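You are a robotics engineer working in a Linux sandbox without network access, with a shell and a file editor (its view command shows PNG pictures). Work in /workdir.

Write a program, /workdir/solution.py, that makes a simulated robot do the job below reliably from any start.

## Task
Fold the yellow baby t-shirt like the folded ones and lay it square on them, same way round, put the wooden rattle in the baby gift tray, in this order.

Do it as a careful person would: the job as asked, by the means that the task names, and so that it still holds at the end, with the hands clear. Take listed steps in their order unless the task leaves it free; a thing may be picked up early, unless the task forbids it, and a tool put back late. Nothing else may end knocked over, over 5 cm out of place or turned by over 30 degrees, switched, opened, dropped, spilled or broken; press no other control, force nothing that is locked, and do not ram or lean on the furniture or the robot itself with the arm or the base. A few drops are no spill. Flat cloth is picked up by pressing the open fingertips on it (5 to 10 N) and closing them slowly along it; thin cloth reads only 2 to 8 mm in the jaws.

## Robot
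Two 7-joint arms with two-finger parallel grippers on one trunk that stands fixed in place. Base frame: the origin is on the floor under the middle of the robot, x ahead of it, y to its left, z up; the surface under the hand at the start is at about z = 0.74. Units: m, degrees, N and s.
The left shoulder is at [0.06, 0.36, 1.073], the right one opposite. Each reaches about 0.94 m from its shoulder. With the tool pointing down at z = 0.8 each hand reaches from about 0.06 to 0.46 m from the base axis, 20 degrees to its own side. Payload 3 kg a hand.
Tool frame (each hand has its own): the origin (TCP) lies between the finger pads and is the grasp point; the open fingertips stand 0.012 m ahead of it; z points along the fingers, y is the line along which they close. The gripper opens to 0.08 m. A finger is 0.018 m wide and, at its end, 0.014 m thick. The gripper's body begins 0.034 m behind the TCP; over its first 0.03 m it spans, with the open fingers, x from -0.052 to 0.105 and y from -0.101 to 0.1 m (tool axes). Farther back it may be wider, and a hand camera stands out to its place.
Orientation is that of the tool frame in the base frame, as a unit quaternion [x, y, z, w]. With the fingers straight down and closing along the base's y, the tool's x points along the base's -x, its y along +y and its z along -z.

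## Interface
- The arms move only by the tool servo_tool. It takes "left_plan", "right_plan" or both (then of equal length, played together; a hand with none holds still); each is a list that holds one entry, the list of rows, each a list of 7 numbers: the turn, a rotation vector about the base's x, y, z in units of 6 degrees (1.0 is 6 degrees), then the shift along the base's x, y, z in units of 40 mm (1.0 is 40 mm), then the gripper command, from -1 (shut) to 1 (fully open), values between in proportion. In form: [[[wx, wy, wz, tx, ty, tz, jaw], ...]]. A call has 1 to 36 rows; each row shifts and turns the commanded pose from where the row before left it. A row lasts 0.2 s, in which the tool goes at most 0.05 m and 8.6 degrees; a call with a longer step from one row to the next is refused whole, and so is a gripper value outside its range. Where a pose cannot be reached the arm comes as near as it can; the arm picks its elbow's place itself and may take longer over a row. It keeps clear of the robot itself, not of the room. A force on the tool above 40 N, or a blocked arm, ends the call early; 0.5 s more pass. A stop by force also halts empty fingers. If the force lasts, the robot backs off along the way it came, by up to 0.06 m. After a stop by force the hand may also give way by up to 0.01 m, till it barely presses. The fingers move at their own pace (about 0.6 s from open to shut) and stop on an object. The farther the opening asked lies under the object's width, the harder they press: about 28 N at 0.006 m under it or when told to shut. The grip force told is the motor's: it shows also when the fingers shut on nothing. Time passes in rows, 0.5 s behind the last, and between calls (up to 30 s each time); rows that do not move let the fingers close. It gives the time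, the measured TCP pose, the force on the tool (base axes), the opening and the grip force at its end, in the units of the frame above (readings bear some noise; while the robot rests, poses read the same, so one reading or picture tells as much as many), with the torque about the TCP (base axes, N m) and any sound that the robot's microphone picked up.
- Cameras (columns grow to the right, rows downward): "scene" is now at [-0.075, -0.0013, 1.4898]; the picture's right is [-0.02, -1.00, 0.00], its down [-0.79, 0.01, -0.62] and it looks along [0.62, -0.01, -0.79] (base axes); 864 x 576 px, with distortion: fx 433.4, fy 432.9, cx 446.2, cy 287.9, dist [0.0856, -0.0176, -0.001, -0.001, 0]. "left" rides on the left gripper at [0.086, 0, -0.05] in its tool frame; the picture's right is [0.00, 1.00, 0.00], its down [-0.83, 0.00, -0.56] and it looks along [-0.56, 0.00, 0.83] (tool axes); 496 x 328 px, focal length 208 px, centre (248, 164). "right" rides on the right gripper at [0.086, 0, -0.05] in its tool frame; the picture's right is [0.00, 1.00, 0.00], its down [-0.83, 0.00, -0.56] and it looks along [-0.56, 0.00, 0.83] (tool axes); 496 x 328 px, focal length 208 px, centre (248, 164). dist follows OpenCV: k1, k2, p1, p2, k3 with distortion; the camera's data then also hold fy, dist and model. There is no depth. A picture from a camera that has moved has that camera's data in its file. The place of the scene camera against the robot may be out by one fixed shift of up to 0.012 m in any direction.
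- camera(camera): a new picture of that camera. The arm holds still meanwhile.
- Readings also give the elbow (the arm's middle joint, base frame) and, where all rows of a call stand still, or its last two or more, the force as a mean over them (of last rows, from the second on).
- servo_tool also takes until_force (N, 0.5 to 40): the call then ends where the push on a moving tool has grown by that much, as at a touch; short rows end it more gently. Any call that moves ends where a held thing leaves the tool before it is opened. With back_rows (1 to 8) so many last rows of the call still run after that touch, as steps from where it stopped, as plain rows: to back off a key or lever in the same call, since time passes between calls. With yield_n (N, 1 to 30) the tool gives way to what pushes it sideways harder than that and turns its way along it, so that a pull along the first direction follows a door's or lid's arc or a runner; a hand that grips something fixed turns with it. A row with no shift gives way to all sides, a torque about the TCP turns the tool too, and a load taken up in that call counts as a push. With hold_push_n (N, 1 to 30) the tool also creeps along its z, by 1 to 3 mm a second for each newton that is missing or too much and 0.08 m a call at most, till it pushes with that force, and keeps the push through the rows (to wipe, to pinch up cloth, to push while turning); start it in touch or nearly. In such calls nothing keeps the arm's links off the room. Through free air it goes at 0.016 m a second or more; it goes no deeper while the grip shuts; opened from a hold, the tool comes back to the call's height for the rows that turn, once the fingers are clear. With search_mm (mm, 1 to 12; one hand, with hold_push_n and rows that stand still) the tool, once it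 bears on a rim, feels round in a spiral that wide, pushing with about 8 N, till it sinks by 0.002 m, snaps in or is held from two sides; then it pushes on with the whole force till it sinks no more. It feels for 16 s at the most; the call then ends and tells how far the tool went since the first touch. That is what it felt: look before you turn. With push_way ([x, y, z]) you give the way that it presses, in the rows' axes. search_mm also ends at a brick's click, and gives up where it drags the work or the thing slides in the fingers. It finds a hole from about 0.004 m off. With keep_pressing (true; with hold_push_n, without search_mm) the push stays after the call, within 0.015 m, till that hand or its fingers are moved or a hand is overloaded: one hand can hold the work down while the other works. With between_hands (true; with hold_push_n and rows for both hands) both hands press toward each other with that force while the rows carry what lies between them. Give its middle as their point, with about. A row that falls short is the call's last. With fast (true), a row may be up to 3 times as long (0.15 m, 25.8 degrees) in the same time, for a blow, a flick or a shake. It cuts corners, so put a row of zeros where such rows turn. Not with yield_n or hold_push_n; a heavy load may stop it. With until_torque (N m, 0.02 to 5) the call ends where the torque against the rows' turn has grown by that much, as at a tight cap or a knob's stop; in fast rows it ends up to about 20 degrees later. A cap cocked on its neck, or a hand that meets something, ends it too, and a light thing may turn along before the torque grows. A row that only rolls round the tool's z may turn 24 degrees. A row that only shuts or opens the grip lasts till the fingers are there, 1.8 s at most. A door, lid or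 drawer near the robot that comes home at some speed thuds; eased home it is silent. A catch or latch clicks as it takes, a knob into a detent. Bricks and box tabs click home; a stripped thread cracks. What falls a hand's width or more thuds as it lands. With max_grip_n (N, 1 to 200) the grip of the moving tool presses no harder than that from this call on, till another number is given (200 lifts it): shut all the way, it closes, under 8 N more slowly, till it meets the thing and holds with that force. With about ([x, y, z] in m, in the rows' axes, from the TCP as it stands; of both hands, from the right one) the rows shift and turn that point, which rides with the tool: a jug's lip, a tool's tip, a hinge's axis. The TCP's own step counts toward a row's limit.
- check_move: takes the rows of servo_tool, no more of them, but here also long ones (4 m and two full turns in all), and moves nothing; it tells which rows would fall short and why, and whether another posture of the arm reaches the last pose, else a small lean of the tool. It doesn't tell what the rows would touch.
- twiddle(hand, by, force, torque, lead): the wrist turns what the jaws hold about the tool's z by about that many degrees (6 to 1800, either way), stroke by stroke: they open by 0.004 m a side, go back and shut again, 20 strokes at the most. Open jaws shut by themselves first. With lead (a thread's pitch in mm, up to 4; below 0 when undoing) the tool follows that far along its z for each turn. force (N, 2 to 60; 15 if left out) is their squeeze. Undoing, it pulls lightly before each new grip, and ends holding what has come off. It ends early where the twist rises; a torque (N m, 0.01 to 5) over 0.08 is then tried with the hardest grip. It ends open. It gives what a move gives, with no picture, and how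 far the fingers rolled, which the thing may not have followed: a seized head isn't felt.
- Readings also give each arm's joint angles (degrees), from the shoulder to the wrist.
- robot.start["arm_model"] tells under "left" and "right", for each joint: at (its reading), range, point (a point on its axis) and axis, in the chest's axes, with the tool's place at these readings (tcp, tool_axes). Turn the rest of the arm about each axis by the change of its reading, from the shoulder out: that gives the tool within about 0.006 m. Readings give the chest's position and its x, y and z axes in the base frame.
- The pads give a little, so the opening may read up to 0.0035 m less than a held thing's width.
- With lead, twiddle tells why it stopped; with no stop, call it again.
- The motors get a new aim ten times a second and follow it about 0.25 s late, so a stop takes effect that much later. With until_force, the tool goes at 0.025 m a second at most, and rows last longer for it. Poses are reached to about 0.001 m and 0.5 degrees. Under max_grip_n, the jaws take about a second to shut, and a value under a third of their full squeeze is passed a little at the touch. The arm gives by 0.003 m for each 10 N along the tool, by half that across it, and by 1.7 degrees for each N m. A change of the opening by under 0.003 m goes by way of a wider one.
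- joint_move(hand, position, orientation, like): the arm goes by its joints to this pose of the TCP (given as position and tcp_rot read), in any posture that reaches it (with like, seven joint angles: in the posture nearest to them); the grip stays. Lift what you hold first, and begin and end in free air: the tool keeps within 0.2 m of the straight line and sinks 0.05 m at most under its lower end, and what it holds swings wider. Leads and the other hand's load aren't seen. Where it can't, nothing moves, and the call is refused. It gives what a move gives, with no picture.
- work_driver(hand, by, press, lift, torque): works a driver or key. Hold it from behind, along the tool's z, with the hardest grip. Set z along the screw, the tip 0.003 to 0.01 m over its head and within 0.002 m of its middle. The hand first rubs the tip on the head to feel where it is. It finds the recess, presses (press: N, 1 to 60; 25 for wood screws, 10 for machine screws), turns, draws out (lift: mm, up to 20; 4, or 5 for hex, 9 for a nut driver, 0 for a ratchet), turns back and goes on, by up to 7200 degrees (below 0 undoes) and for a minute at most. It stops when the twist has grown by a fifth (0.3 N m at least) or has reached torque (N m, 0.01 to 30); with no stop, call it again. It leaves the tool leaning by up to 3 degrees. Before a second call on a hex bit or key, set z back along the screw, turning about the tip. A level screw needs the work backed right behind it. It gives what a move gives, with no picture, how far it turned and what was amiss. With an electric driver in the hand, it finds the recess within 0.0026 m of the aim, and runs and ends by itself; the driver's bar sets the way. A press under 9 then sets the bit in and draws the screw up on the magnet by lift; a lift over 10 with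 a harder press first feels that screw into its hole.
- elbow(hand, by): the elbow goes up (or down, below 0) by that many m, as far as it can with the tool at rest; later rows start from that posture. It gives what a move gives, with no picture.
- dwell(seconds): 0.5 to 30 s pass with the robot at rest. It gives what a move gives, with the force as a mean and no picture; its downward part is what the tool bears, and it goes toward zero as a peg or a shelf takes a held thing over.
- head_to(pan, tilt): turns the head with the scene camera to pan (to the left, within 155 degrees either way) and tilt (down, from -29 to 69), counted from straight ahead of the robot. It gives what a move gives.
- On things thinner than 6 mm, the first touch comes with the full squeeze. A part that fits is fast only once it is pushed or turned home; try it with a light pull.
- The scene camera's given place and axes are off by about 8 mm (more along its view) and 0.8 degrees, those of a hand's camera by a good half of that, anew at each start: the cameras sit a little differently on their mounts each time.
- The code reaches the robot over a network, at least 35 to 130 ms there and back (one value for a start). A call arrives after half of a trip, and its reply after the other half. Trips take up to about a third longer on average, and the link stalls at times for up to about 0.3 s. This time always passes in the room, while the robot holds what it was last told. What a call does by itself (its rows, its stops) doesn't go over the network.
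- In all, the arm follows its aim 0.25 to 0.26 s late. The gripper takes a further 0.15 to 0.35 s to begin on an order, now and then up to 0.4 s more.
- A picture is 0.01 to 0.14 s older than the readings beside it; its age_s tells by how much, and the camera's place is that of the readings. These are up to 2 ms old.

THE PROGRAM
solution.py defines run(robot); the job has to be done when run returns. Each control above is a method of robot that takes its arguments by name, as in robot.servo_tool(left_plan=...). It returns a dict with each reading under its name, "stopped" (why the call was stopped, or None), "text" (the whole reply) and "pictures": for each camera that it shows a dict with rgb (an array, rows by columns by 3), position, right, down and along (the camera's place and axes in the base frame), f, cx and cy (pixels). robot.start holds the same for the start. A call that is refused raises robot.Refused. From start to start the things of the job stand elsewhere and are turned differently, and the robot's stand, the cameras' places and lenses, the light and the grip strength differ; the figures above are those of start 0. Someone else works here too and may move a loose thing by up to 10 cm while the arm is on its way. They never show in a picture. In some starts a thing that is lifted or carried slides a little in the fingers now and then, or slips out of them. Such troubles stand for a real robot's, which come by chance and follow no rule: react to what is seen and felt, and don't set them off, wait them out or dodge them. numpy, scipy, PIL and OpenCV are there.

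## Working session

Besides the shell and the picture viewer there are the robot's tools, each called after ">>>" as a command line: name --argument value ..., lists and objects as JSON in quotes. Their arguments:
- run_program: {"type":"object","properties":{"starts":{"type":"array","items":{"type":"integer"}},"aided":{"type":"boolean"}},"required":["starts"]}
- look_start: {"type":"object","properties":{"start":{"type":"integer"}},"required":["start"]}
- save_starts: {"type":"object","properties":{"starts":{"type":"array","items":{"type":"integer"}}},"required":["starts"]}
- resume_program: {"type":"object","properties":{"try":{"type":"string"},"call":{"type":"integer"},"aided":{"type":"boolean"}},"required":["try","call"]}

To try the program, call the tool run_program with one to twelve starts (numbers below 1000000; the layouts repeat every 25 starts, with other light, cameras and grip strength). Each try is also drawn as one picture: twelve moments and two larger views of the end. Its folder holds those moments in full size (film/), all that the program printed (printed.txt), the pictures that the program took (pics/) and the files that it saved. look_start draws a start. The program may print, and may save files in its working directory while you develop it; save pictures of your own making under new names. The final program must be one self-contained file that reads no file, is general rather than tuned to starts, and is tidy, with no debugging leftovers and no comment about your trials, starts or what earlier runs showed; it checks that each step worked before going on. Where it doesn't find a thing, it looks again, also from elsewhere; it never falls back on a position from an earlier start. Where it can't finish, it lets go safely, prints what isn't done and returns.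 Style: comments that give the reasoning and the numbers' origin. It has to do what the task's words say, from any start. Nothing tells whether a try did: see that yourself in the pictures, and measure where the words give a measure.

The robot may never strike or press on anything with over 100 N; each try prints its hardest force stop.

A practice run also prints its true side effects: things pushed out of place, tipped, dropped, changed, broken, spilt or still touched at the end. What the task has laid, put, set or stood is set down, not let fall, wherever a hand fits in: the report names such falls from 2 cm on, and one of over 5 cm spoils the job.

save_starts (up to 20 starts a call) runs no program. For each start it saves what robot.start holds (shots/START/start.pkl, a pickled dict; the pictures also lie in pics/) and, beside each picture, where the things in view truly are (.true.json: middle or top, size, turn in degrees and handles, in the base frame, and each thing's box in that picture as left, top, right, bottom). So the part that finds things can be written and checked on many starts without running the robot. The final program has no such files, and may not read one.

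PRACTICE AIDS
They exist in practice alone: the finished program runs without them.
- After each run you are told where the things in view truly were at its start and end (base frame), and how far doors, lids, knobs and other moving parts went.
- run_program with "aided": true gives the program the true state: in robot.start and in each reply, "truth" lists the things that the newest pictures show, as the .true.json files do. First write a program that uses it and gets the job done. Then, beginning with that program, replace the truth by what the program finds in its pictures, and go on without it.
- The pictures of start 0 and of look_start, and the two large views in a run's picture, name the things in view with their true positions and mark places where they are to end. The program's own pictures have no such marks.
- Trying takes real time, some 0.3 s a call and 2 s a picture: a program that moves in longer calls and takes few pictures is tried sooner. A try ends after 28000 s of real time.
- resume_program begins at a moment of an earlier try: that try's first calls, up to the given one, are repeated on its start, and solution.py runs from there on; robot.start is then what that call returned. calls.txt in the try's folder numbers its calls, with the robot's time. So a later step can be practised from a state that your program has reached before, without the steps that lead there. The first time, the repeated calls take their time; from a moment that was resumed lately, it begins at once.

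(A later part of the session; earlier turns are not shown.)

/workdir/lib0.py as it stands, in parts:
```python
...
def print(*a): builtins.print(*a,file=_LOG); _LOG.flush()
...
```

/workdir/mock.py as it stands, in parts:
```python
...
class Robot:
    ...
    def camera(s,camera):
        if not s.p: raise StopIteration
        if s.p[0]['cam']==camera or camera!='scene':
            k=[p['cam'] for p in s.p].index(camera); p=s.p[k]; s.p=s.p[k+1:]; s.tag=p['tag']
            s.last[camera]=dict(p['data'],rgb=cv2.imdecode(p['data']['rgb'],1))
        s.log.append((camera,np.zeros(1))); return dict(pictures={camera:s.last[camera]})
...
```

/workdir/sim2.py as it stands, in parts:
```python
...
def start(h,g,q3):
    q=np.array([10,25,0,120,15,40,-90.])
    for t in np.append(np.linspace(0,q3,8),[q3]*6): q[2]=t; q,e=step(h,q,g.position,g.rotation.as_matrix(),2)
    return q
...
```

>>> run_program --starts '[400,401,402,403,405,406,407,408,410,411,412,414]' --aided false

```text
start 400: the program ran to its end; ended at 286 s after 136 calls; force stops 0; side effects: none; picture: runs/050_start400/film.png
truly, at the start (base frame, m): yellow baby t-shirt middle [0.489, -0.143, 0.761], its own corners (two of the hem, then the upper outer ends) [[0.415, -0.211, 0.742], [0.467, -0.204, 0.761], [0.567, -0.237, 0.743], [0.467, -0.045, 0.741]], the middle of its top edge [0.569, -0.186, 0.748], 26% lying open; wooden rattle middle [0.734, 0.141, 0.76], turned -70.0 degrees; tray top [0.482, 0.197, 0.745], turned -91.0 degrees; long lavender rose middle [0.696, 0.368, 0.754], turned 180.0 degrees; folded baby t-shirt middle [0.537, 0.195, 0.775], turned -90.0 degrees; folded baby t-shirt middle [0.537, 0.194, 0.755], turned -91.0 degrees; long lavender rose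 middle [0.696, 0.457, 0.754], turned 180.0 degrees; short lavender rose middle [0.574, 0.412, 0.754], turned 0.0 degrees; baby gift tray middle [0.482, 0.197, 0.751], turned -91.0 degrees; handle peg middle [0.565, -0.531, 0.771], turned -90.0 degrees; short lavender rose middle [0.574, 0.502, 0.754], turned 0.0 degrees; peg block middle [0.565, -0.555, 0.757], turned -90.0 degrees; short lavender rose middle [0.575, 0.562, 0.754], turned 0.0 degrees; handle peg middle [0.565, -0.579, 0.771], turned -90.0 degrees; short divider middle [0.675, -0.555, 0.768], turned 0.0 degrees; long divider middle [0.75, -0.519, 0.768], turned 0.0 degrees
truly, at the end (base frame, m): yellow baby t-shirt middle [0.532, 0.192, 0.8], its own corners (two of the hem, then the upper outer ends) [[0.598, 0.244, 0.797], [0.601, 0.141, 0.794], [0.578, 0.209, 0.801], [0.573, 0.164, 0.797]], the middle of its top edge [0.62, 0.18, 0.787], 29% lying open; wooden rattle middle [0.356, 0.194, 0.765], turned -92.0 degrees; tray top [0.482, 0.197, 0.745], turned -91.0 degrees; handle peg middle [0.565, -0.531, 0.771], turned -90.0 degrees; handle peg middle [0.565, -0.579, 0.771], turned -90.0 degrees; long lavender rose middle [0.696, 0.457, 0.754], turned 180.0 degrees; peg block middle [0.565, -0.555, 0.757], turned -90.0 degrees; long lavender rose middle [0.696, 0.368, 0.754], turned 180.0 degrees; eight-sided vase middle [0.55, 0.74, 0.84], turned -68.0 degrees; short divider middle [0.675, -0.555, 0.768], turned 0.0 degrees; short lavender rose middle [0.574, 0.502, 0.754], turned 0.0 degrees; short lavender rose middle [0.575, 0.562, 0.754], turned 0.0 degrees; stem grid middle [0.392, 0.74, 0.774], turned -68.0 degrees; short lavender rose middle [0.574, 0.412, 0.754], turned 0.0 degrees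; short lavender rose middle [0.575, 0.622, 0.754], turned 0.0 degrees; long divider middle [0.75, -0.519, 0.768], turned 0.0 degrees

start 401: the program ran to its end; ended at 287 s after 140 calls; force stops 0; side effects: none; picture: runs/050_start401/film.png
truly, at the start (base frame, m): yellow baby t-shirt middle [0.587, -0.08, 0.761], its own corners (two of the hem, then the upper outer ends) [[0.524, -0.158, 0.742], [0.575, -0.144, 0.761], [0.679, -0.161, 0.743], [0.551, 0.013, 0.741]], the middle of its top edge [0.673, -0.111, 0.748], 27% lying open; wooden rattle middle [0.831, 0.087, 0.76], turned 116.0 degrees; tray top [0.583, 0.189, 0.745], turned -97.0 degrees; folded baby t-shirt middle [0.637, 0.181, 0.775], turned -96.0 degrees; folded baby t-shirt middle [0.637, 0.176, 0.755], turned -97.0 degrees; baby gift tray middle [0.583, 0.189, 0.751], turned -97.0 degrees; long lavender rose middle [0.796, 0.368, 0.754], turned 180.0 degrees; long lavender rose middle [0.796, 0.457, 0.754], turned 180.0 degrees; short lavender rose middle [0.674, 0.412, 0.754], turned 0.0 degrees; handle peg middle [0.665, -0.531, 0.771], turned -90.0 degrees; short lavender rose middle [0.674, 0.502, 0.754], turned 0.0 degrees; peg block middle [0.665, -0.555, 0.757], turned -90.0 degrees; handle peg middle [0.665, -0.579, 0.771], turned -90.0 degrees
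truly, at the end (base frame, m): yellow baby t-shirt middle [0.629, 0.187, 0.8], its own corners (two of the hem, then the upper outer ends) [[0.716, 0.233, 0.795], [0.696, 0.127, 0.787], [0.647, 0.233, 0.804], [0.655, 0.147, 0.811]], the middle of its top edge [0.711, 0.164, 0.793], 26% lying open; wooden rattle middle [0.46, 0.21, 0.765], turned 84.0 degrees; tray top [0.583, 0.189, 0.745], turned -97.0 degrees; handle peg middle [0.665, -0.531, 0.771], turned -90.0 degrees; handle peg middle [0.665, -0.579, 0.771], turned -90.0 degrees; long lavender rose middle [0.796, 0.457, 0.754], turned 180.0 degrees; peg block middle [0.665, -0.555, 0.757], turned -90.0 degrees; stem grid middle [0.492, 0.74, 0.774], turned -68.0 degrees; long lavender rose middle [0.796, 0.368, 0.754], turned 180.0 degrees; eight-sided vase middle [0.65, 0.74, 0.84], turned -68.0 degrees; short lavender rose middle [0.674, 0.502, 0.754], turned 0.0 degrees; short divider middle [0.775, -0.555, 0.768], turned 0.0 degrees; short lavender rose middle [0.675, 0.562, 0.754], turned 0.0 degrees; short lavender rose middle [0.674, 0.412, 0.754], turned 0.0 degrees; short lavender rose middle [0.675, 0.622, 0.754], turned 0.0 degrees; baby gift tray middle [0.583, 0.189, 0.751], turned -97.0 degrees

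start 402: the program ran to its end; ended at 303 s after 147 calls; force stops 0; side effects: none; picture: runs/050_start402/film.png
truly, at the start (base frame, m): yellow baby t-shirt middle [0.453, 0.011, 0.761], its own corners (two of the hem, then the upper outer ends) [[0.389, -0.067, 0.742], [0.44, -0.053, 0.761], [0.544, -0.071, 0.743], [0.418, 0.105, 0.741]], the middle of its top edge [0.539, -0.02, 0.748], 26% lying open; wooden rattle middle [0.785, 0.337, 0.76], turned -87.0 degrees; tray top [0.482, 0.29, 0.745], turned -82.0 degrees; folded baby t-shirt middle [0.537, 0.296, 0.775], turned -81.0 degrees; baby gift tray middle [0.482, 0.29, 0.751], turned -82.0 degrees; folded baby t-shirt middle [0.538, 0.301, 0.755], turned -82.0 degrees; long lavender rose middle [0.646, 0.518, 0.754], turned 180.0 degrees; long lavender rose middle [0.646, 0.607, 0.754], turned 180.0 degrees; handle peg middle [0.515, -0.381, 0.771], turned -90.0 degrees; short lavender rose middle [0.525, 0.562, 0.754], turned 0.0 degrees; peg block middle [0.515, -0.405, 0.757], turned -90.0 degrees; handle peg middle [0.515, -0.429, 0.771], turned -90.0 degrees
truly, at the end (base frame, m): yellow baby t-shirt middle [0.529, 0.292, 0.799], its own corners (two of the hem, then the upper outer ends) [[0.599, 0.35, 0.794], [0.606, 0.267, 0.795], [0.558, 0.31, 0.802], [0.572, 0.27, 0.802]], the middle of its top edge [0.618, 0.284, 0.789], 27% lying open; wooden rattle middle [0.36, 0.267, 0.765], turned -82.0 degrees; tray top [0.482, 0.29, 0.745], turned -82.0 degrees; handle peg middle [0.515, -0.429, 0.771], turned -90.0 degrees; long lavender rose middle [0.646, 0.518, 0.754], turned 180.0 degrees; handle peg middle [0.515, -0.381, 0.771], turned -90.0 degrees; peg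 block middle [0.515, -0.405, 0.757], turned -90.0 degrees; long lavender rose middle [0.646, 0.607, 0.754], turned 180.0 degrees; short lavender rose middle [0.525, 0.562, 0.754], turned 0.0 degrees; short divider middle [0.625, -0.405, 0.768], turned 0.0 degrees; folded baby t-shirt middle [0.537, 0.296, 0.775], turned -81.0 degrees; folded baby t-shirt middle [0.538, 0.301, 0.755], turned -82.0 degrees; baby gift tray middle [0.482, 0.29, 0.751], turned -82.0 degrees; short lavender rose middle [0.525, 0.652, 0.754], turned 0.0 degrees; short divider middle [0.7, -0.441, 0.768], turned 0.0 degrees; short lavender rose middle [0.525, 0.712, 0.754], turned 0.0 degrees

start 403: the program ran to its end; ended at 304 s after 145 calls; force stops 0; side effects: none; picture: runs/050_start403/film.png
truly, at the start (base frame, m): yellow baby t-shirt middle [0.539, -0.177, 0.761], its own corners (two of the hem, then the upper outer ends) [[0.479, -0.258, 0.742], [0.529, -0.241, 0.761], [0.634, -0.255, 0.743], [0.499, -0.085, 0.741]], the middle of its top edge [0.626, -0.204, 0.748], 27% lying open; wooden rattle middle [0.826, 0.136, 0.76], turned 147.0 degrees; tray top [0.482, 0.084, 0.745], turned -96.0 degrees; folded baby t-shirt middle [0.536, 0.077, 0.775], turned -95.0 degrees; long lavender rose middle [0.696, 0.268, 0.754], turned 180.0 degrees; folded baby t-shirt middle [0.536, 0.073, 0.755], turned -96.0 degrees; baby gift tray middle [0.482, 0.084, 0.751], turned -96.0 degrees; short lavender rose middle [0.574, 0.312, 0.754], turned 0.0 degrees; long lavender rose middle [0.696, 0.357, 0.754], turned 180.0 degrees; short lavender rose middle [0.574, 0.402, 0.754], turned 0.0 degrees; short lavender rose middle [0.574, 0.462, 0.754], turned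 0.0 degrees
truly, at the end (base frame, m): yellow baby t-shirt middle [0.528, 0.076, 0.801], its own corners (two of the hem, then the upper outer ends) [[0.615, 0.096, 0.788], [0.589, 0.035, 0.807], [0.559, 0.115, 0.805], [0.553, 0.025, 0.804]], the middle of its top edge [0.611, 0.063, 0.792], 25% lying open; wooden rattle middle [0.358, 0.105, 0.765], turned 85.0 degrees; tray top [0.482, 0.084, 0.745], turned -96.0 degrees; eight-sided vase middle [0.55, 0.64, 0.84], turned -68.0 degrees; handle peg middle [0.565, -0.631, 0.771], turned -90.0 degrees; stem grid middle [0.392, 0.64, 0.774], turned -68.0 degrees; long lavender rose middle [0.696, 0.357, 0.754], turned 180.0 degrees; handle peg middle [0.565, -0.679, 0.771], turned -90.0 degrees; peg block middle [0.565, -0.655, 0.757], turned -90.0 degrees; short lavender rose middle [0.575, 0.522, 0.754], turned 0.0 degrees; short lavender rose middle [0.574, 0.462, 0.754], turned 0.0 degrees; short lavender rose middle [0.574, 0.402, 0.754], turned 0.0 degrees; long lavender rose middle [0.696, 0.268, 0.754], turned 180.0 degrees; short divider middle [0.675, -0.655, 0.768], turned 0.0 degrees; short lavender rose middle [0.574, 0.312, 0.754], turned 0.0 degrees; long divider middle [0.75, -0.619, 0.768], turned 0.0 degrees

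start 405: the program ran to its end; ended at 296 s after 142 calls; force stops 0; side effects: none; picture: runs/050_start405/film.png
truly, at the start (base frame, m): yellow baby t-shirt middle [0.516, -0.098, 0.762], its own corners (two of the hem, then the upper outer ends) [[0.433, -0.159, 0.742], [0.488, -0.156, 0.76], [0.585, -0.201, 0.743], [0.505, 0.001, 0.755]], the middle of its top edge [0.591, -0.152, 0.749], 26% lying open; wooden rattle middle [0.8, 0.051, 0.76], turned 61.0 degrees; tray top [0.47, 0.104, 0.745], turned -70.0 degrees; folded baby t-shirt middle [0.522, 0.121, 0.775], turned -69.0 degrees; short lavender rose middle [0.524, 0.362, 0.754], turned 0.0 degrees; folded baby t-shirt middle [0.522, 0.127, 0.755], turned -70.0 degrees; long lavender rose middle [0.646, 0.318, 0.754], turned 180.0 degrees; baby gift tray middle [0.47, 0.104, 0.751], turned -70.0 degrees; short lavender rose middle [0.524, 0.452, 0.754], turned 0.0 degrees; long lavender rose middle [0.646, 0.407, 0.754], turned 180.0 degrees; short lavender rose middle [0.524, 0.512, 0.754], turned 0.0 degrees; handle peg middle [0.515, -0.581, 0.771], turned -90.0 degrees; short lavender rose middle [0.524, 0.572, 0.754], turned 0.0 degrees; peg block middle [0.515, -0.605, 0.757], turned -90.0 degrees; handle peg middle [0.515, -0.629, 0.771], turned -90.0 degrees
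truly, at the end (base frame, m): yellow baby t-shirt middle [0.508, 0.09, 0.799], its own corners (two of the hem, then the upper outer ends) [[0.568, 0.158, 0.796], [0.573, 0.059, 0.797], [0.556, 0.129, 0.799], [0.553, 0.069, 0.801]], the middle of its top edge [0.595, 0.1, 0.787], 28% lying open; wooden rattle middle [0.329, 0.057, 0.765], turned 105.0 degrees; tray top [0.453, 0.08, 0.745], turned -75.0 degrees; handle peg middle [0.515, -0.581, 0.771], turned -90.0 degrees; eight-sided vase middle [0.5, 0.69, 0.84], turned -67.0 degrees; handle peg middle [0.515, -0.629, 0.771], turned -90.0 degrees; long lavender rose middle [0.646, 0.407, 0.754], turned 180.0 degrees; peg block middle [0.515, -0.605, 0.757], turned -90.0 degrees; short lavender rose middle [0.524, 0.512, 0.754], turned 0.0 degrees; short lavender rose middle [0.524, 0.452, 0.754], turned 0.0 degrees; short lavender rose middle [0.524, 0.572, 0.754], turned 0.0 degrees; short divider middle [0.625, -0.605, 0.768], turned 0.0 degrees; long lavender rose middle [0.646, 0.318, 0.754], turned 180.0 degrees; stem grid middle [0.342, 0.69, 0.774], turned -67.0 degrees; short lavender rose middle [0.524, 0.362, 0.754], turned 0.0 degrees; long divider middle [0.7, -0.569, 0.768], turned 0.0 degrees

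start 406: the program ran to its end; ended at 284 s after 137 calls; force stops 0; side effects: none; picture: runs/050_start406/film.png
truly, at the start (base frame, m): yellow baby t-shirt middle [0.467, -0.232, 0.761], its own corners (two of the hem, then the upper outer ends) [[0.44, -0.328, 0.742], [0.481, -0.295, 0.761], [0.583, -0.27, 0.743], [0.397, -0.16, 0.741]], the middle of its top edge [0.558, -0.226, 0.748], 27% lying open; wooden rattle middle [0.739, 0.199, 0.76], turned 69.0 degrees; tray top [0.463, 0.083, 0.745], turned -86.0 degrees; short lavender rose middle [0.524, 0.362, 0.754], turned 0.0 degrees; long lavender rose middle [0.646, 0.318, 0.754], turned 180.0 degrees; folded baby t-shirt middle [0.518, 0.085, 0.775], turned -86.0 degrees; long lavender rose middle [0.646, 0.407, 0.754], turned 180.0 degrees; folded baby t-shirt middle [0.52, 0.088, 0.755], turned -87.0 degrees; short lavender rose middle [0.524, 0.452, 0.754], turned 0.0 degrees; baby gift tray middle [0.463, 0.083, 0.751], turned -86.0 degrees; short lavender rose middle [0.525, 0.512, 0.754], turned 0.0 degrees; short lavender rose middle [0.525, 0.572, 0.754], turned 0.0 degrees; handle peg middle [0.515, -0.581, 0.771], turned -90.0 degrees; peg block middle [0.515, -0.605, 0.757], turned -90.0 degrees; handle peg middle [0.515, -0.629, 0.771], turned -90.0 degrees
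truly, at the end (base frame, m): yellow baby t-shirt middle [0.51, 0.087, 0.799], its own corners (two of the hem, then the upper outer ends) [[0.576, 0.143, 0.791], [0.593, 0.051, 0.795], [0.531, 0.137, 0.811], [0.553, 0.064, 0.801]], the middle of its top edge [0.598, 0.086, 0.788], 27% lying open; wooden rattle middle [0.337, 0.084, 0.765], turned 94.0 degrees; tray top [0.463, 0.083, 0.745], turned -86.0 degrees; handle peg middle [0.515, -0.581, 0.771], turned -90.0 degrees; handle peg middle [0.515, -0.629, 0.771], turned -90.0 degrees; eight-sided vase middle [0.5, 0.69, 0.84], turned -68.0 degrees; long lavender rose middle [0.646, 0.407, 0.754], turned 180.0 degrees; peg block middle [0.515, -0.605, 0.757], turned -90.0 degrees; short lavender rose middle [0.525, 0.512, 0.754], turned 0.0 degrees; short lavender rose middle [0.524, 0.452, 0.754], turned 0.0 degrees; short lavender rose middle [0.525, 0.572, 0.754], turned 0.0 degrees; short divider middle [0.625, -0.605, 0.768], turned 0.0 degrees; long lavender rose middle [0.646, 0.318, 0.754], turned 180.0 degrees; stem grid middle [0.342, 0.69, 0.774], turned -68.0 degrees; short lavender rose middle [0.524, 0.362, 0.754], turned 0.0 degrees; long divider middle [0.7, -0.569, 0.768], turned 0.0 degrees

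start 407: the program ran to its end; ended at 290 s after 142 calls; force stops 0; side effects: none; picture: runs/050_start407/film.png
truly, at the start (base frame, m): yellow baby t-shirt middle [0.407, -0.243, 0.761], its own corners (two of the hem, then the upper outer ends) [[0.346, -0.323, 0.742], [0.397, -0.307, 0.761], [0.501, -0.322, 0.743], [0.369, -0.151, 0.741]], the middle of its top edge [0.494, -0.271, 0.748], 27% lying open; wooden rattle middle [0.759, 0.045, 0.76], turned 145.0 degrees; tray top [0.451, 0.044, 0.745], turned -87.0 degrees; folded baby t-shirt middle [0.506, 0.045, 0.775], turned -87.0 degrees; folded baby t-shirt middle [0.508, 0.047, 0.755], turned -88.0 degrees; long lavender rose middle [0.646, 0.218, 0.754], turned 180.0 degrees; baby gift tray middle [0.451, 0.044, 0.751], turned -87.0 degrees; short lavender rose middle [0.524, 0.262, 0.754], turned 0.0 degrees; long lavender rose middle [0.646, 0.307, 0.754], turned 180.0 degrees; short lavender rose middle [0.524, 0.352, 0.754], turned 0.0 degrees; short lavender rose middle [0.524, 0.412, 0.754], turned 0.0 degrees; handle peg middle [0.515, -0.681, 0.771], turned -90.0 degrees
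truly, at the end (base frame, m): yellow baby t-shirt middle [0.504, 0.046, 0.798], its own corners (two of the hem, then the upper outer ends) [[0.58, 0.096, 0.787], [0.584, -0.007, 0.793], [0.549, 0.092, 0.804], [0.539, 0.018, 0.792]], the middle of its top edge [0.59, 0.049, 0.789], 27% lying open; wooden rattle middle [0.325, 0.045, 0.765], turned 93.0 degrees; tray top [0.451, 0.044, 0.745], turned -87.0 degrees; eight-sided vase middle [0.5, 0.59, 0.84], turned -67.0 degrees; stem grid middle [0.342, 0.59, 0.774], turned -67.0 degrees; handle peg middle [0.515, -0.681, 0.771], turned -90.0 degrees; short lavender rose middle [0.524, 0.472, 0.754], turned 0.0 degrees; short lavender rose middle [0.524, 0.412, 0.754], turned 0.0 degrees; long lavender rose middle [0.646, 0.307, 0.754], turned 180.0 degrees; handle peg middle [0.515, -0.729, 0.771], turned -90.0 degrees; peg block middle [0.515, -0.705, 0.757], turned -90.0 degrees; short lavender rose middle [0.524, 0.352, 0.754], turned 0.0 degrees; short divider middle [0.625, -0.705, 0.768], turned 0.0 degrees; bow collar middle [0.68, 0.59, 0.755], turned 90.0 degrees; long lavender rose middle [0.646, 0.218, 0.754], turned 180.0 degrees; short lavender rose middle [0.524, 0.262, 0.754], turned 0.0 degrees

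start 408: the program ran to its end; ended at 284 s after 138 calls; force stops 0; side effects: none; picture: runs/050_start408/film.png
truly, at the start (base frame, m): yellow baby t-shirt middle [0.508, -0.05, 0.761], its own corners (two of the hem, then the upper outer ends) [[0.429, -0.112, 0.742], [0.481, -0.11, 0.761], [0.579, -0.151, 0.743], [0.496, 0.049, 0.741]], the middle of its top edge [0.585, -0.101, 0.748], 27% lying open; wooden rattle middle [0.76, 0.211, 0.76], turned -73.0 degrees; tray top [0.44, 0.212, 0.745], turned -104.0 degrees; folded baby t-shirt middle [0.493, 0.197, 0.775], turned -103.0 degrees; folded baby t-shirt middle [0.492, 0.189, 0.755], turned -104.0 degrees; baby gift tray middle [0.44, 0.212, 0.751], turned -104.0 degrees; handle peg middle [0.515, -0.481, 0.771], turned -90.0 degrees; long lavender rose middle [0.646, 0.418, 0.754], turned 180.0 degrees; long divider middle [0.7, -0.469, 0.768], turned 0.0 degrees; short divider middle [0.625, -0.505, 0.768], turned 0.0 degrees; peg block middle [0.515, -0.505, 0.757], turned -90.0 degrees; handle peg middle [0.515, -0.529, 0.771], turned -90.0 degrees; divider stand middle [0.7, -0.505, 0.749], turned 0.0 degrees; long lavender rose middle [0.646, 0.507, 0.754], turned 180.0 degrees; short lavender rose middle [0.524, 0.462, 0.754], turned 0.0 degrees; short divider middle [0.7, -0.541, 0.768], turned 0.0 degrees
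truly, at the end (base frame, m): yellow baby t-shirt middle [0.484, 0.197, 0.799], its own corners (two of the hem, then the upper outer ends) [[0.577, 0.227, 0.792], [0.55, 0.134, 0.79], [0.509, 0.225, 0.801], [0.508, 0.159, 0.8]], the middle of its top edge [0.566, 0.161, 0.79], 27% lying open; wooden rattle middle [0.319, 0.239, 0.765], turned -103.0 degrees; handle peg middle [0.515, -0.481, 0.771], turned -90.0 degrees; handle peg middle [0.515, -0.529, 0.771], turned -90.0 degrees; peg block middle [0.515, -0.505, 0.757], turned -90.0 degrees; long lavender rose middle [0.646, 0.507, 0.754], turned 180.0 degrees; long lavender rose middle [0.646, 0.418, 0.754], turned 180.0 degrees; short divider middle [0.625, -0.505, 0.768], turned 0.0 degrees; short lavender rose middle [0.524, 0.462, 0.754], turned 0.0 degrees; short lavender rose middle [0.525, 0.552, 0.754], turned 0.0 degrees; short lavender rose middle [0.525, 0.612, 0.754], turned 0.0 degrees; long divider middle [0.7, -0.469, 0.768], turned 0.0 degrees; short divider middle [0.7, -0.541, 0.768], turned 0.0 degrees; eight-sided vase middle [0.5, 0.79, 0.84], turned -68.0 degrees; short lavender rose middle [0.525, 0.672, 0.754], turned 0.0 degrees; divider stand middle [0.7, -0.505, 0.749], turned 0.0 degrees

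start 410: the program ran to its end; ended at 341 s after 162 calls; force stops 0; side effects: none; picture: runs/050_start410/film.png
truly, at the start (base frame, m): yellow baby t-shirt middle [0.424, -0.129, 0.761], its own corners (two of the hem, then the upper outer ends) [[0.362, -0.208, 0.742], [0.413, -0.193, 0.761], [0.517, -0.209, 0.743], [0.387, -0.036, 0.741]], the middle of its top edge [0.51, -0.159, 0.748], 27% lying open; wooden rattle middle [0.777, 0.127, 0.76], turned 122.0 degrees; tray top [0.492, 0.13, 0.745], turned -93.0 degrees; folded baby t-shirt middle [0.546, 0.126, 0.775], turned -92.0 degrees; folded baby t-shirt middle [0.546, 0.124, 0.755], turned -93.0 degrees; baby gift tray middle [0.492, 0.13, 0.751], turned -93.0 degrees; long lavender rose middle [0.646, 0.318, 0.754], turned 180.0 degrees; short lavender rose middle [0.524, 0.362, 0.754], turned 0.0 degrees; long lavender rose middle [0.646, 0.407, 0.754], turned 180.0 degrees; short lavender rose middle [0.524, 0.452, 0.754], turned 0.0 degrees; handle peg middle [0.515, -0.581, 0.771], turned -90.0 degrees
truly, at the end (base frame, m): yellow baby t-shirt middle [0.55, 0.124, 0.799], its own corners (two of the hem, then the upper outer ends) [[0.625, 0.181, 0.79], [0.61, 0.052, 0.79], [0.588, 0.166, 0.811], [0.587, 0.08, 0.802]], the middle of its top edge [0.641, 0.108, 0.783], 28% lying open; wooden rattle middle [0.365, 0.145, 0.765], turned 87.0 degrees; tray top [0.492, 0.13, 0.745], turned -93.0 degrees; handle peg middle [0.515, -0.581, 0.771], turned -90.0 degrees; eight-sided vase middle [0.5, 0.69, 0.84], turned -68.0 degrees; handle peg middle [0.515, -0.629, 0.771], turned -90.0 degrees; long lavender rose middle [0.646, 0.407, 0.754], turned 180.0 degrees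; peg block middle [0.515, -0.605, 0.757], turned -90.0 degrees; short lavender rose middle [0.525, 0.512, 0.754], turned 0.0 degrees; short lavender rose middle [0.524, 0.452, 0.754], turned 0.0 degrees; short lavender rose middle [0.525, 0.572, 0.754], turned 0.0 degrees; short divider middle [0.625, -0.605, 0.768], turned 0.0 degrees; long lavender rose middle [0.646, 0.318, 0.754], turned 180.0 degrees; stem grid middle [0.342, 0.69, 0.774], turned -68.0 degrees; short lavender rose middle [0.524, 0.362, 0.754], turned 0.0 degrees; long divider middle [0.7, -0.569, 0.768], turned 0.0 degrees

start 411: the program ran to its end; ended at 287 s after 136 calls; force stops 0; side effects: none; picture: runs/050_start411/film.png
truly, at the start (base frame, m): yellow baby t-shirt middle [0.514, -0.185, 0.761], its own corners (two of the hem, then the upper outer ends) [[0.451, -0.263, 0.742], [0.502, -0.249, 0.761], [0.606, -0.266, 0.743], [0.478, -0.092, 0.741]], the middle of its top edge [0.6, -0.215, 0.748], 27% lying open; wooden rattle middle [0.744, 0.128, 0.76], turned -97.0 degrees; tray top [0.474, 0.055, 0.745], turned -92.0 degrees; folded baby t-shirt middle [0.528, 0.051, 0.775], turned -92.0 degrees; folded baby t-shirt middle [0.528, 0.05, 0.755], turned -93.0 degrees; long lavender rose middle [0.696, 0.268, 0.754], turned 180.0 degrees; baby gift tray middle [0.474, 0.055, 0.751], turned -92.0 degrees; long lavender rose middle [0.696, 0.357, 0.754], turned 180.0 degrees; short lavender rose middle [0.574, 0.312, 0.754], turned 0.0 degrees; short lavender rose middle [0.574, 0.402, 0.754], turned 0.0 degrees
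truly, at the end (base frame, m): yellow baby t-shirt middle [0.52, 0.055, 0.798], its own corners (two of the hem, then the upper outer ends) [[0.607, 0.111, 0.795], [0.592, 0.002, 0.788], [0.549, 0.096, 0.799], [0.539, 0.037, 0.79]], the middle of its top edge [0.612, 0.057, 0.79], 28% lying open; wooden rattle middle [0.347, 0.061, 0.765], turned -93.0 degrees; tray top [0.474, 0.055, 0.745], turned -92.0 degrees; eight-sided vase middle [0.55, 0.64, 0.84], turned -68.0 degrees; handle peg middle [0.565, -0.631, 0.771], turned -90.0 degrees; stem grid middle [0.392, 0.64, 0.774], turned -68.0 degrees; handle peg middle [0.565, -0.679, 0.771], turned -90.0 degrees; long lavender rose middle [0.696, 0.357, 0.754], turned 180.0 degrees; peg block middle [0.565, -0.655, 0.757], turned -90.0 degrees; short lavender rose middle [0.575, 0.522, 0.754], turned 0.0 degrees; short lavender rose middle [0.574, 0.462, 0.754], turned 0.0 degrees; short lavender rose middle [0.574, 0.402, 0.754], turned 0.0 degrees; long lavender rose middle [0.696, 0.268, 0.754], turned 180.0 degrees; short divider middle [0.675, -0.655, 0.768], turned 0.0 degrees; short lavender rose middle [0.574, 0.312, 0.754], turned 0.0 degrees; long divider middle [0.75, -0.619, 0.768], turned 0.0 degrees

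start 412: the program ran to its end; ended at 293 s after 143 calls; force stops 0; side effects: none; picture: runs/050_start412/film.png
truly, at the start (base frame, m): yellow baby t-shirt middle [0.488, -0.172, 0.761], its own corners (two of the hem, then the upper outer ends) [[0.456, -0.266, 0.742], [0.499, -0.236, 0.761], [0.603, -0.217, 0.743], [0.423, -0.096, 0.741]], the middle of its top edge [0.58, -0.171, 0.748], 26% lying open; wooden rattle middle [0.757, 0.217, 0.76], turned -159.0 degrees; tray top [0.454, 0.138, 0.745], turned -98.0 degrees; long lavender rose middle [0.646, 0.368, 0.754], turned 180.0 degrees; short lavender rose middle [0.524, 0.412, 0.754], turned 0.0 degrees; long lavender rose middle [0.646, 0.457, 0.754], turned 180.0 degrees; folded baby t-shirt middle [0.508, 0.129, 0.775], turned -98.0 degrees; folded baby t-shirt middle [0.508, 0.123, 0.755], turned -99.0 degrees; short lavender rose middle [0.524, 0.502, 0.754], turned 0.0 degrees; baby gift tray middle [0.454, 0.138, 0.751], turned -98.0 degrees; short lavender rose middle [0.525, 0.562, 0.754], turned 0.0 degrees; long divider middle [0.7, -0.519, 0.768], turned 0.0 degrees
truly, at the end (base frame, m): yellow baby t-shirt middle [0.502, 0.127, 0.8], its own corners (two of the hem, then the upper outer ends) [[0.579, 0.151, 0.791], [0.552, 0.073, 0.788], [0.544, 0.138, 0.805], [0.542, 0.088, 0.809]], the middle of its top edge [0.586, 0.102, 0.788], 29% lying open; wooden rattle middle [0.329, 0.16, 0.765], turned 82.0 degrees; tray top [0.454, 0.138, 0.745], turned -98.0 degrees; handle peg middle [0.515, -0.531, 0.771], turned -90.0 degrees; handle peg middle [0.515, -0.579, 0.771], turned -90.0 degrees; long lavender rose middle [0.646, 0.457, 0.754], turned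 180.0 degrees; peg block middle [0.515, -0.555, 0.757], turned -90.0 degrees; long lavender rose middle [0.646, 0.368, 0.754], turned 180.0 degrees; short lavender rose middle [0.524, 0.502, 0.754], turned 0.0 degrees; short divider middle [0.625, -0.555, 0.768], turned 0.0 degrees; eight-sided vase middle [0.5, 0.74, 0.84], turned -68.0 degrees; short lavender rose middle [0.525, 0.562, 0.754], turned 0.0 degrees; short lavender rose middle [0.524, 0.412, 0.754], turned 0.0 degrees; short lavender rose middle [0.525, 0.622, 0.754], turned 0.0 degrees; long divider middle [0.7, -0.519, 0.768], turned 0.0 degrees; stem grid middle [0.342, 0.74, 0.774], turned -68.0 degrees

start 414: the program ran to its end; ended at 283 s after 137 calls; force stops 0; side effects: none; picture: runs/050_start414/film.png
truly, at the start (base frame, m): yellow baby t-shirt middle [0.444, -0.172, 0.761], its own corners (two of the hem, then the upper outer ends) [[0.381, -0.25, 0.742], [0.431, -0.236, 0.761], [0.536, -0.254, 0.743], [0.408, -0.079, 0.741]], the middle of its top edge [0.53, -0.203, 0.748], 26% lying open; wooden rattle middle [0.758, 0.138, 0.76], turned -142.0 degrees; tray top [0.468, 0.117, 0.745], turned -91.0 degrees; folded baby t-shirt middle [0.523, 0.115, 0.775], turned -90.0 degrees; folded baby t-shirt middle [0.523, 0.114, 0.755], turned -91.0 degrees; baby gift tray middle [0.468, 0.117, 0.751], turned -91.0 degrees; long lavender rose middle [0.696, 0.318, 0.754], turned 180.0 degrees; long lavender rose middle [0.696, 0.407, 0.754], turned 180.0 degrees; short lavender rose middle [0.574, 0.362, 0.754], turned 0.0 degrees; short lavender rose middle [0.574, 0.452, 0.754], turned 0.0 degrees; handle peg middle [0.565, -0.581, 0.771], turned -90.0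 degrees; long divider middle [0.75, -0.569, 0.768], turned 0.0 degrees; short lavender rose middle [0.575, 0.512, 0.754], turned 0.0 degrees; short divider middle [0.675, -0.605, 0.768], turned 0.0 degrees; peg block middle [0.565, -0.605, 0.757], turned -90.0 degrees; handle peg middle [0.565, -0.629, 0.771], turned -90.0 degrees
truly, at the end (base frame, m): yellow baby t-shirt middle [0.517, 0.117, 0.8], its own corners (two of the hem, then the upper outer ends) [[0.599, 0.15, 0.796], [0.584, 0.058, 0.787], [0.549, 0.159, 0.813], [0.553, 0.083, 0.798]], the middle of its top edge [0.602, 0.126, 0.791], 27% lying open; wooden rattle middle [0.343, 0.123, 0.765], turned 89.0 degrees; tray top [0.468, 0.117, 0.745], turned -91.0 degrees; handle peg middle [0.565, -0.581, 0.771], turned -90.0 degrees; eight-sided vase middle [0.55, 0.69, 0.84], turned -68.0 degrees; handle peg middle [0.565, -0.629, 0.771], turned -90.0 degrees; long lavender rose middle [0.696, 0.407, 0.754], turned 180.0 degrees; peg block middle [0.565, -0.605, 0.757], turned -90.0 degrees; stem grid middle [0.392, 0.69, 0.774], turned -68.0 degrees; long lavender rose middle [0.696, 0.318, 0.754], turned 180.0 degrees; short lavender rose middle [0.575, 0.512, 0.754], turned 0.0 degrees; short lavender rose middle [0.574, 0.452, 0.754], turned 0.0 degrees; short lavender rose middle [0.575, 0.572, 0.754], turned 0.0 degrees; short divider middle [0.675, -0.605, 0.768], turned 0.0 degrees; short lavender rose middle [0.574, 0.362, 0.754], turned 0.0 degrees; long divider middle [0.75, -0.569, 0.768], turned 0.0 degrees
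```

```bash
cd /workdir && for d in runs/050_*; do echo $d $(cat $d/printed.txt | head -3); done; ls runs/050_start405 runs/050_start405/pics; cut -c1-200 runs/050_start405/calls.txt | head -70
```

```text
runs/050_start400
runs/050_start401
runs/050_start402
runs/050_start403
runs/050_start405
runs/050_start406
runs/050_start407
runs/050_start408
runs/050_start410
runs/050_start411
runs/050_start412
runs/050_start414
runs/050_start405:
calls.txt
film
film.png
pics
printed.txt
solution.py

runs/050_start405/pics:
000_left.json
000_left.png
000_right.json
000_right.png
000_scene.json
000_scene.png
002_left.json
002_left.png
003_right.json
003_right.png
005_left.json
005_left.png
006_right.json
006_right.png
009_left.json
009_left.png
010_right.json
010_right.png
012_left.json
012_left.png
013_right.json
013_right.png
017_scene.json
017_scene.png
019_left.json
019_left.png
022_scene.json
022_scene.png
023_scene.json
023_scene.png
024_scene.json
024_scene.png
025_scene.json
025_scene.png
027_right.json
027_right.png
029_right.json
029_right.png
032_right.json
032_right.png
035_right.json
035_right.png
062_right.json
062_right.png
066_right.json
066_right.png
081_right.json
081_right.png
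084_right.json
084_right.png
094_right.json
094_right.png
098_right.json
098_right.png
108_right.json
108_right.png
114_right.json
114_right.png
128_right.json
128_right.png
131_scene.json
131_scene.png
133_left.json
133_left.png
139_right.json
139_right.png
155_left.json
155_left.png
158_scene.json
158_scene.png
160_left.json
160_left.png
162_left.json
162_left.png
171_left.json
171_left.png
1 1.8 s servo_tool
2 1.8 s camera
3 1.9 s camera
4 4.4 s servo_tool
5 4.4 s camera
6 4.5 s camera
7 8.4 s servo_tool
8 8.5 s camera
9 8.5 s camera
10 11.1 s servo_tool
11 11.1 s camera
12 11.2 s camera
13 12.4 s head_to
14 14.3 s servo_tool
15 14.3 s camera
16 17.2 s servo_tool
17 17.2 s camera
18 20.2 s servo_tool
19 20.3 s camera
20 20.4 s camera
21 20.5 s camera
22 20.6 s camera
23 23.8 s servo_tool
24 23.9 s camera
25 25.0 s servo_tool
26 25.0 s camera
27 26.6 s servo_tool
28 26.6 s camera
29 29.5 s servo_tool
30 31.0 s servo_tool
31 31.0 s camera
32 32.4 s servo_tool
33 33.4 s servo_tool
34 39.7 s servo_tool
35 40.5 s servo_tool
36 42.0 s servo_tool
37 43.0 s servo_tool
38 44.1 s servo_tool
39 45.2 s servo_tool
40 49.9 s servo_tool
41 51.4 s servo_tool
42 63.3 s servo_tool
43 65.4 s servo_tool
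44 69.4 s servo_tool
45 73.9 s servo_tool
46 76.3 s servo_tool
47 79.6 s servo_tool
48 83.2 s servo_tool
49 85.1 s servo_tool
50 85.2 s camera
51 89.4 s servo_tool
52 90.8 s servo_tool
53 90.8 s camera
54 92.2 s servo_tool
55 93.3 s servo_tool
56 98.3 s servo_tool
57 99.3 s servo_tool
58 102.6 s servo_tool
59 107.0 s servo_tool
60 108.3 s servo_tool
61 109.7 s servo_tool
62 111.0 s servo_tool
63 115.2 s servo_tool
64 118.9 s servo_tool
65 119.0 s camera
66 121.8 s servo_tool
67 121.8 s camera
68 123.2 s servo_tool
69 124.8 s servo_tool
70 130.8 s servo_tool
```

View /workdir/runs/050_start405/film.png

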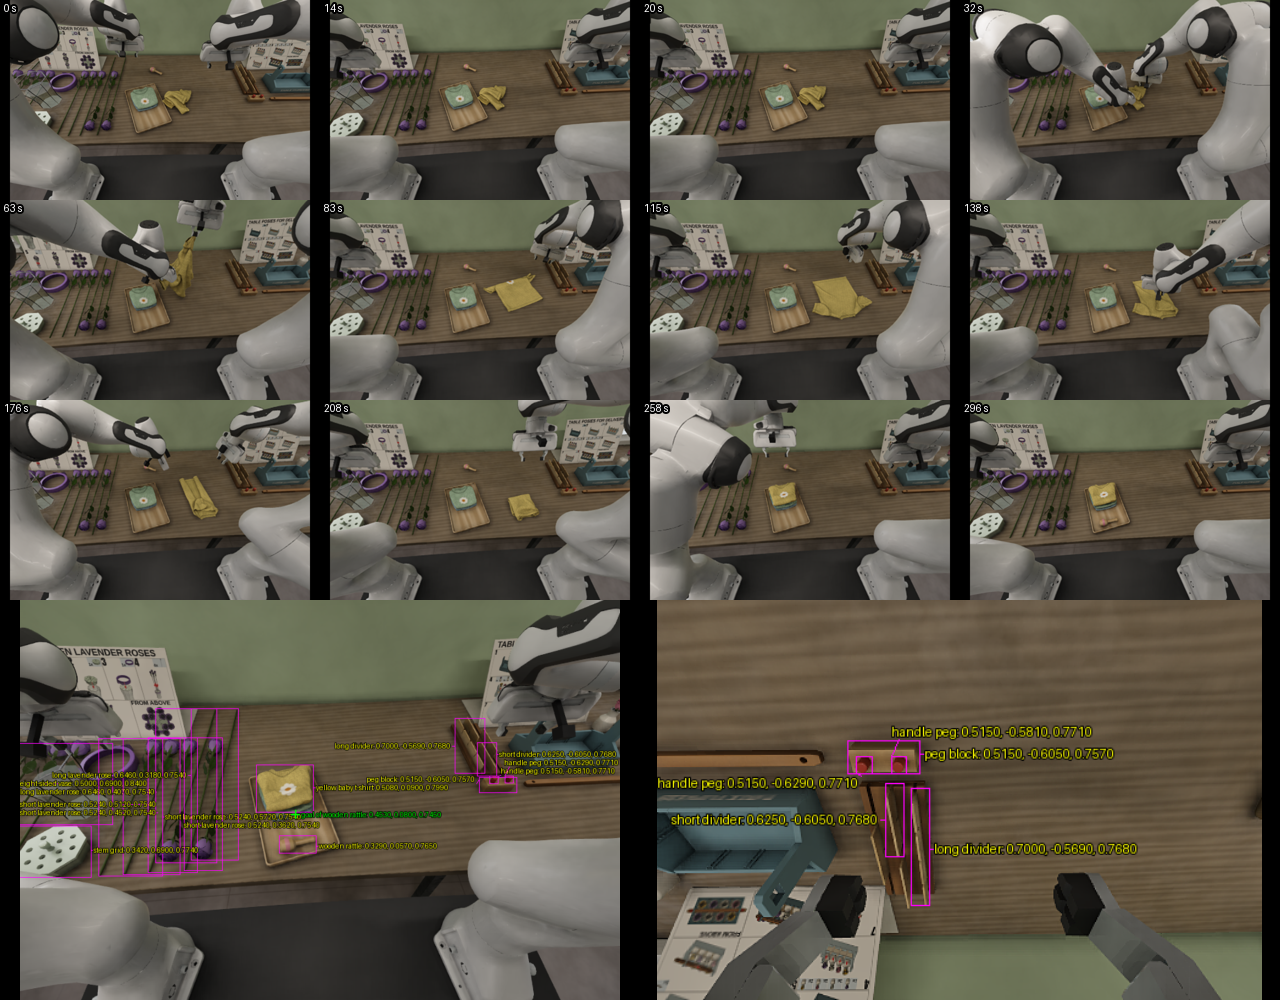

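```bash
cd /workdir && ls runs/050_start405/film; python3 -c "
import cv2,glob,numpy as np
fs=sorted(glob.glob('runs/050_start405/film/*'))
ims=[cv2.imread(f) for f in fs]
print([i.shape for i in ims][:3])
def crop(i):
    h,w=i.shape[:2]; return cv2.resize(i[int(.2*h):int(.75*h),int(.3*w):int(.8*w)],(648,475),interpolation=cv2.INTER_CUBIC)
a=[crop(ims[k]) for k in (2,3,4,5)]
b=[cv2.resize(cv2.imread('runs/050_start405/pics/%s.png'%n),(648,428)) for n in ('032_right','035_right')]
cv2.imwrite('v/c.jpg',np.vstack([np.hstack(a[:2]),np.hstack(a[2:]),np.hstack(b)]))
"; sed -n 274,296p src/d_job.py
```

```text
00_0s.png
01_14s.png
02_20s.png
03_32s.png
04_63s.png
05_83s.png
06_115s.png
07_138s.png
08_176s.png
09_208s.png
10_258s.png
11_296s.png
[(400, 640, 3), (400, 640, 3), (400, 640, 3)]
    def open_up(self, cloth, last):
        """One move towards bringing the hem to light. last is what spread gave the time before."""
        twisted = last and cloth.area < 0.04      # spread by any two corners, it should cover 0.06
        if not twisted and self.over_tray(cloth.points, 0).mean() < 0.2:
            # Only what is yellow from both sides lies low; high folds shift with the view.
            plans = [self.from_above("right", cloth.middle, 0.006, ahead) for ahead in (0.04, -0.08)]
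            low = Cloth(plans[0], plans[0].largest(plans[0].yellow() & (plans[1].yellow() | plans[1].hidden())))
            for corners in far_corners(low):
                # The same two corners again would only give the same result.
                if not last or any(np.linalg.norm(corners[hand].origin - last[hand]) > 0.09 for hand in HANDS):
                    return self.spread(low, corners)
        return self.shake_out(cloth)

    def turn_over(self, cloth, frame):
        """Hangs the shirt up by its hem's corners and draws it onto the bench, collar first. It
        comes to lie on its other side if the hem lay towards the robot."""
        hem, half = self.pinch_end(cloth, frame, SHIRT_LENGTH)
        self.sweep(hem, half, (-0.026, 0.06))
        half += 0.002       # this keeps the hem taut
        # Drawn up aslant, the sleeves droop towards the robot, so they will not end up under the shirt.
        self.sweep(self.bench, half, (0.0, 0.18), (-0.035, 0.26), (-0.035, 0.38), step=0.03)
        # The collar touches with the hands a shirt's length up; from there they go forward as far as they sink.
        self.sweep(self.bench, half, (-0.025, 0.335), (0.035, 0.27), (0.25, 0.06), (0.312, 0.024), step=0.03)
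```

View /workdir/v/c.jpg

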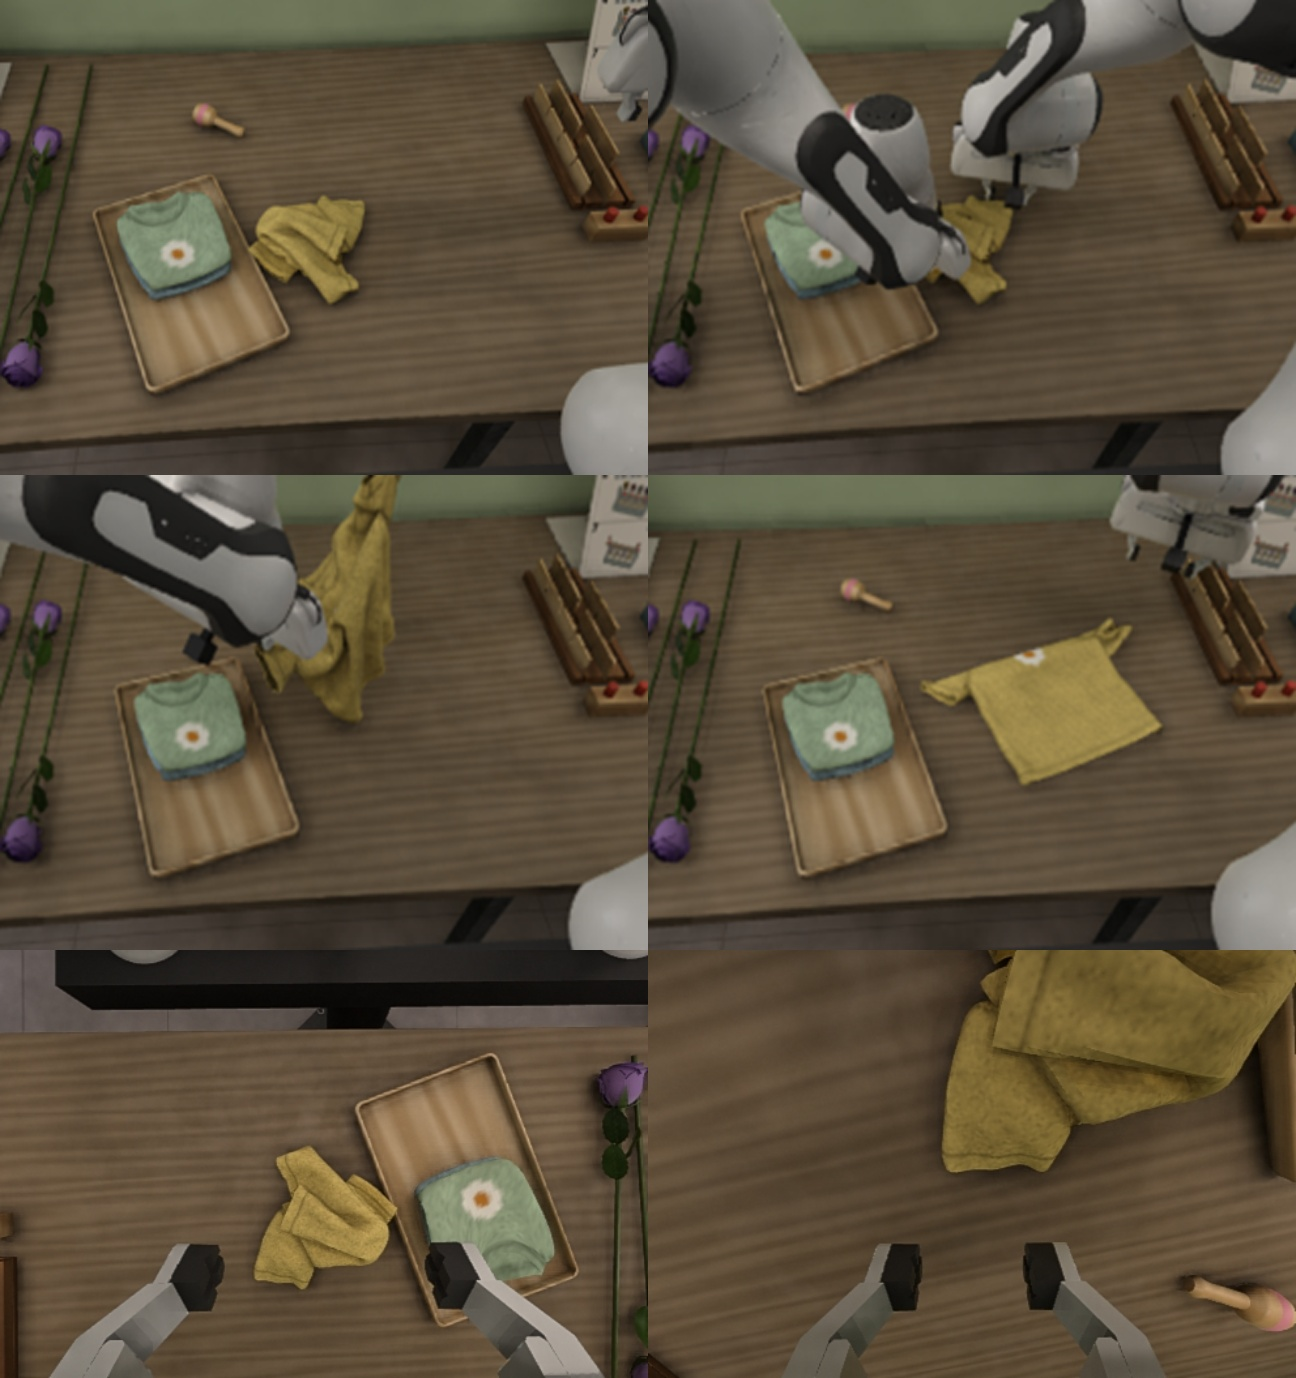

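```bash
cd /workdir && cat > solution.py <<'EOF'
def run(robot):
    print(robot.start['text'])
    for c in ('left','scene'):
        r=robot.camera(camera=c)
    for t in r.get('truth') or []:
        if 'tray' in t['name']: print(t)
EOF
```

```text
(no output)
```

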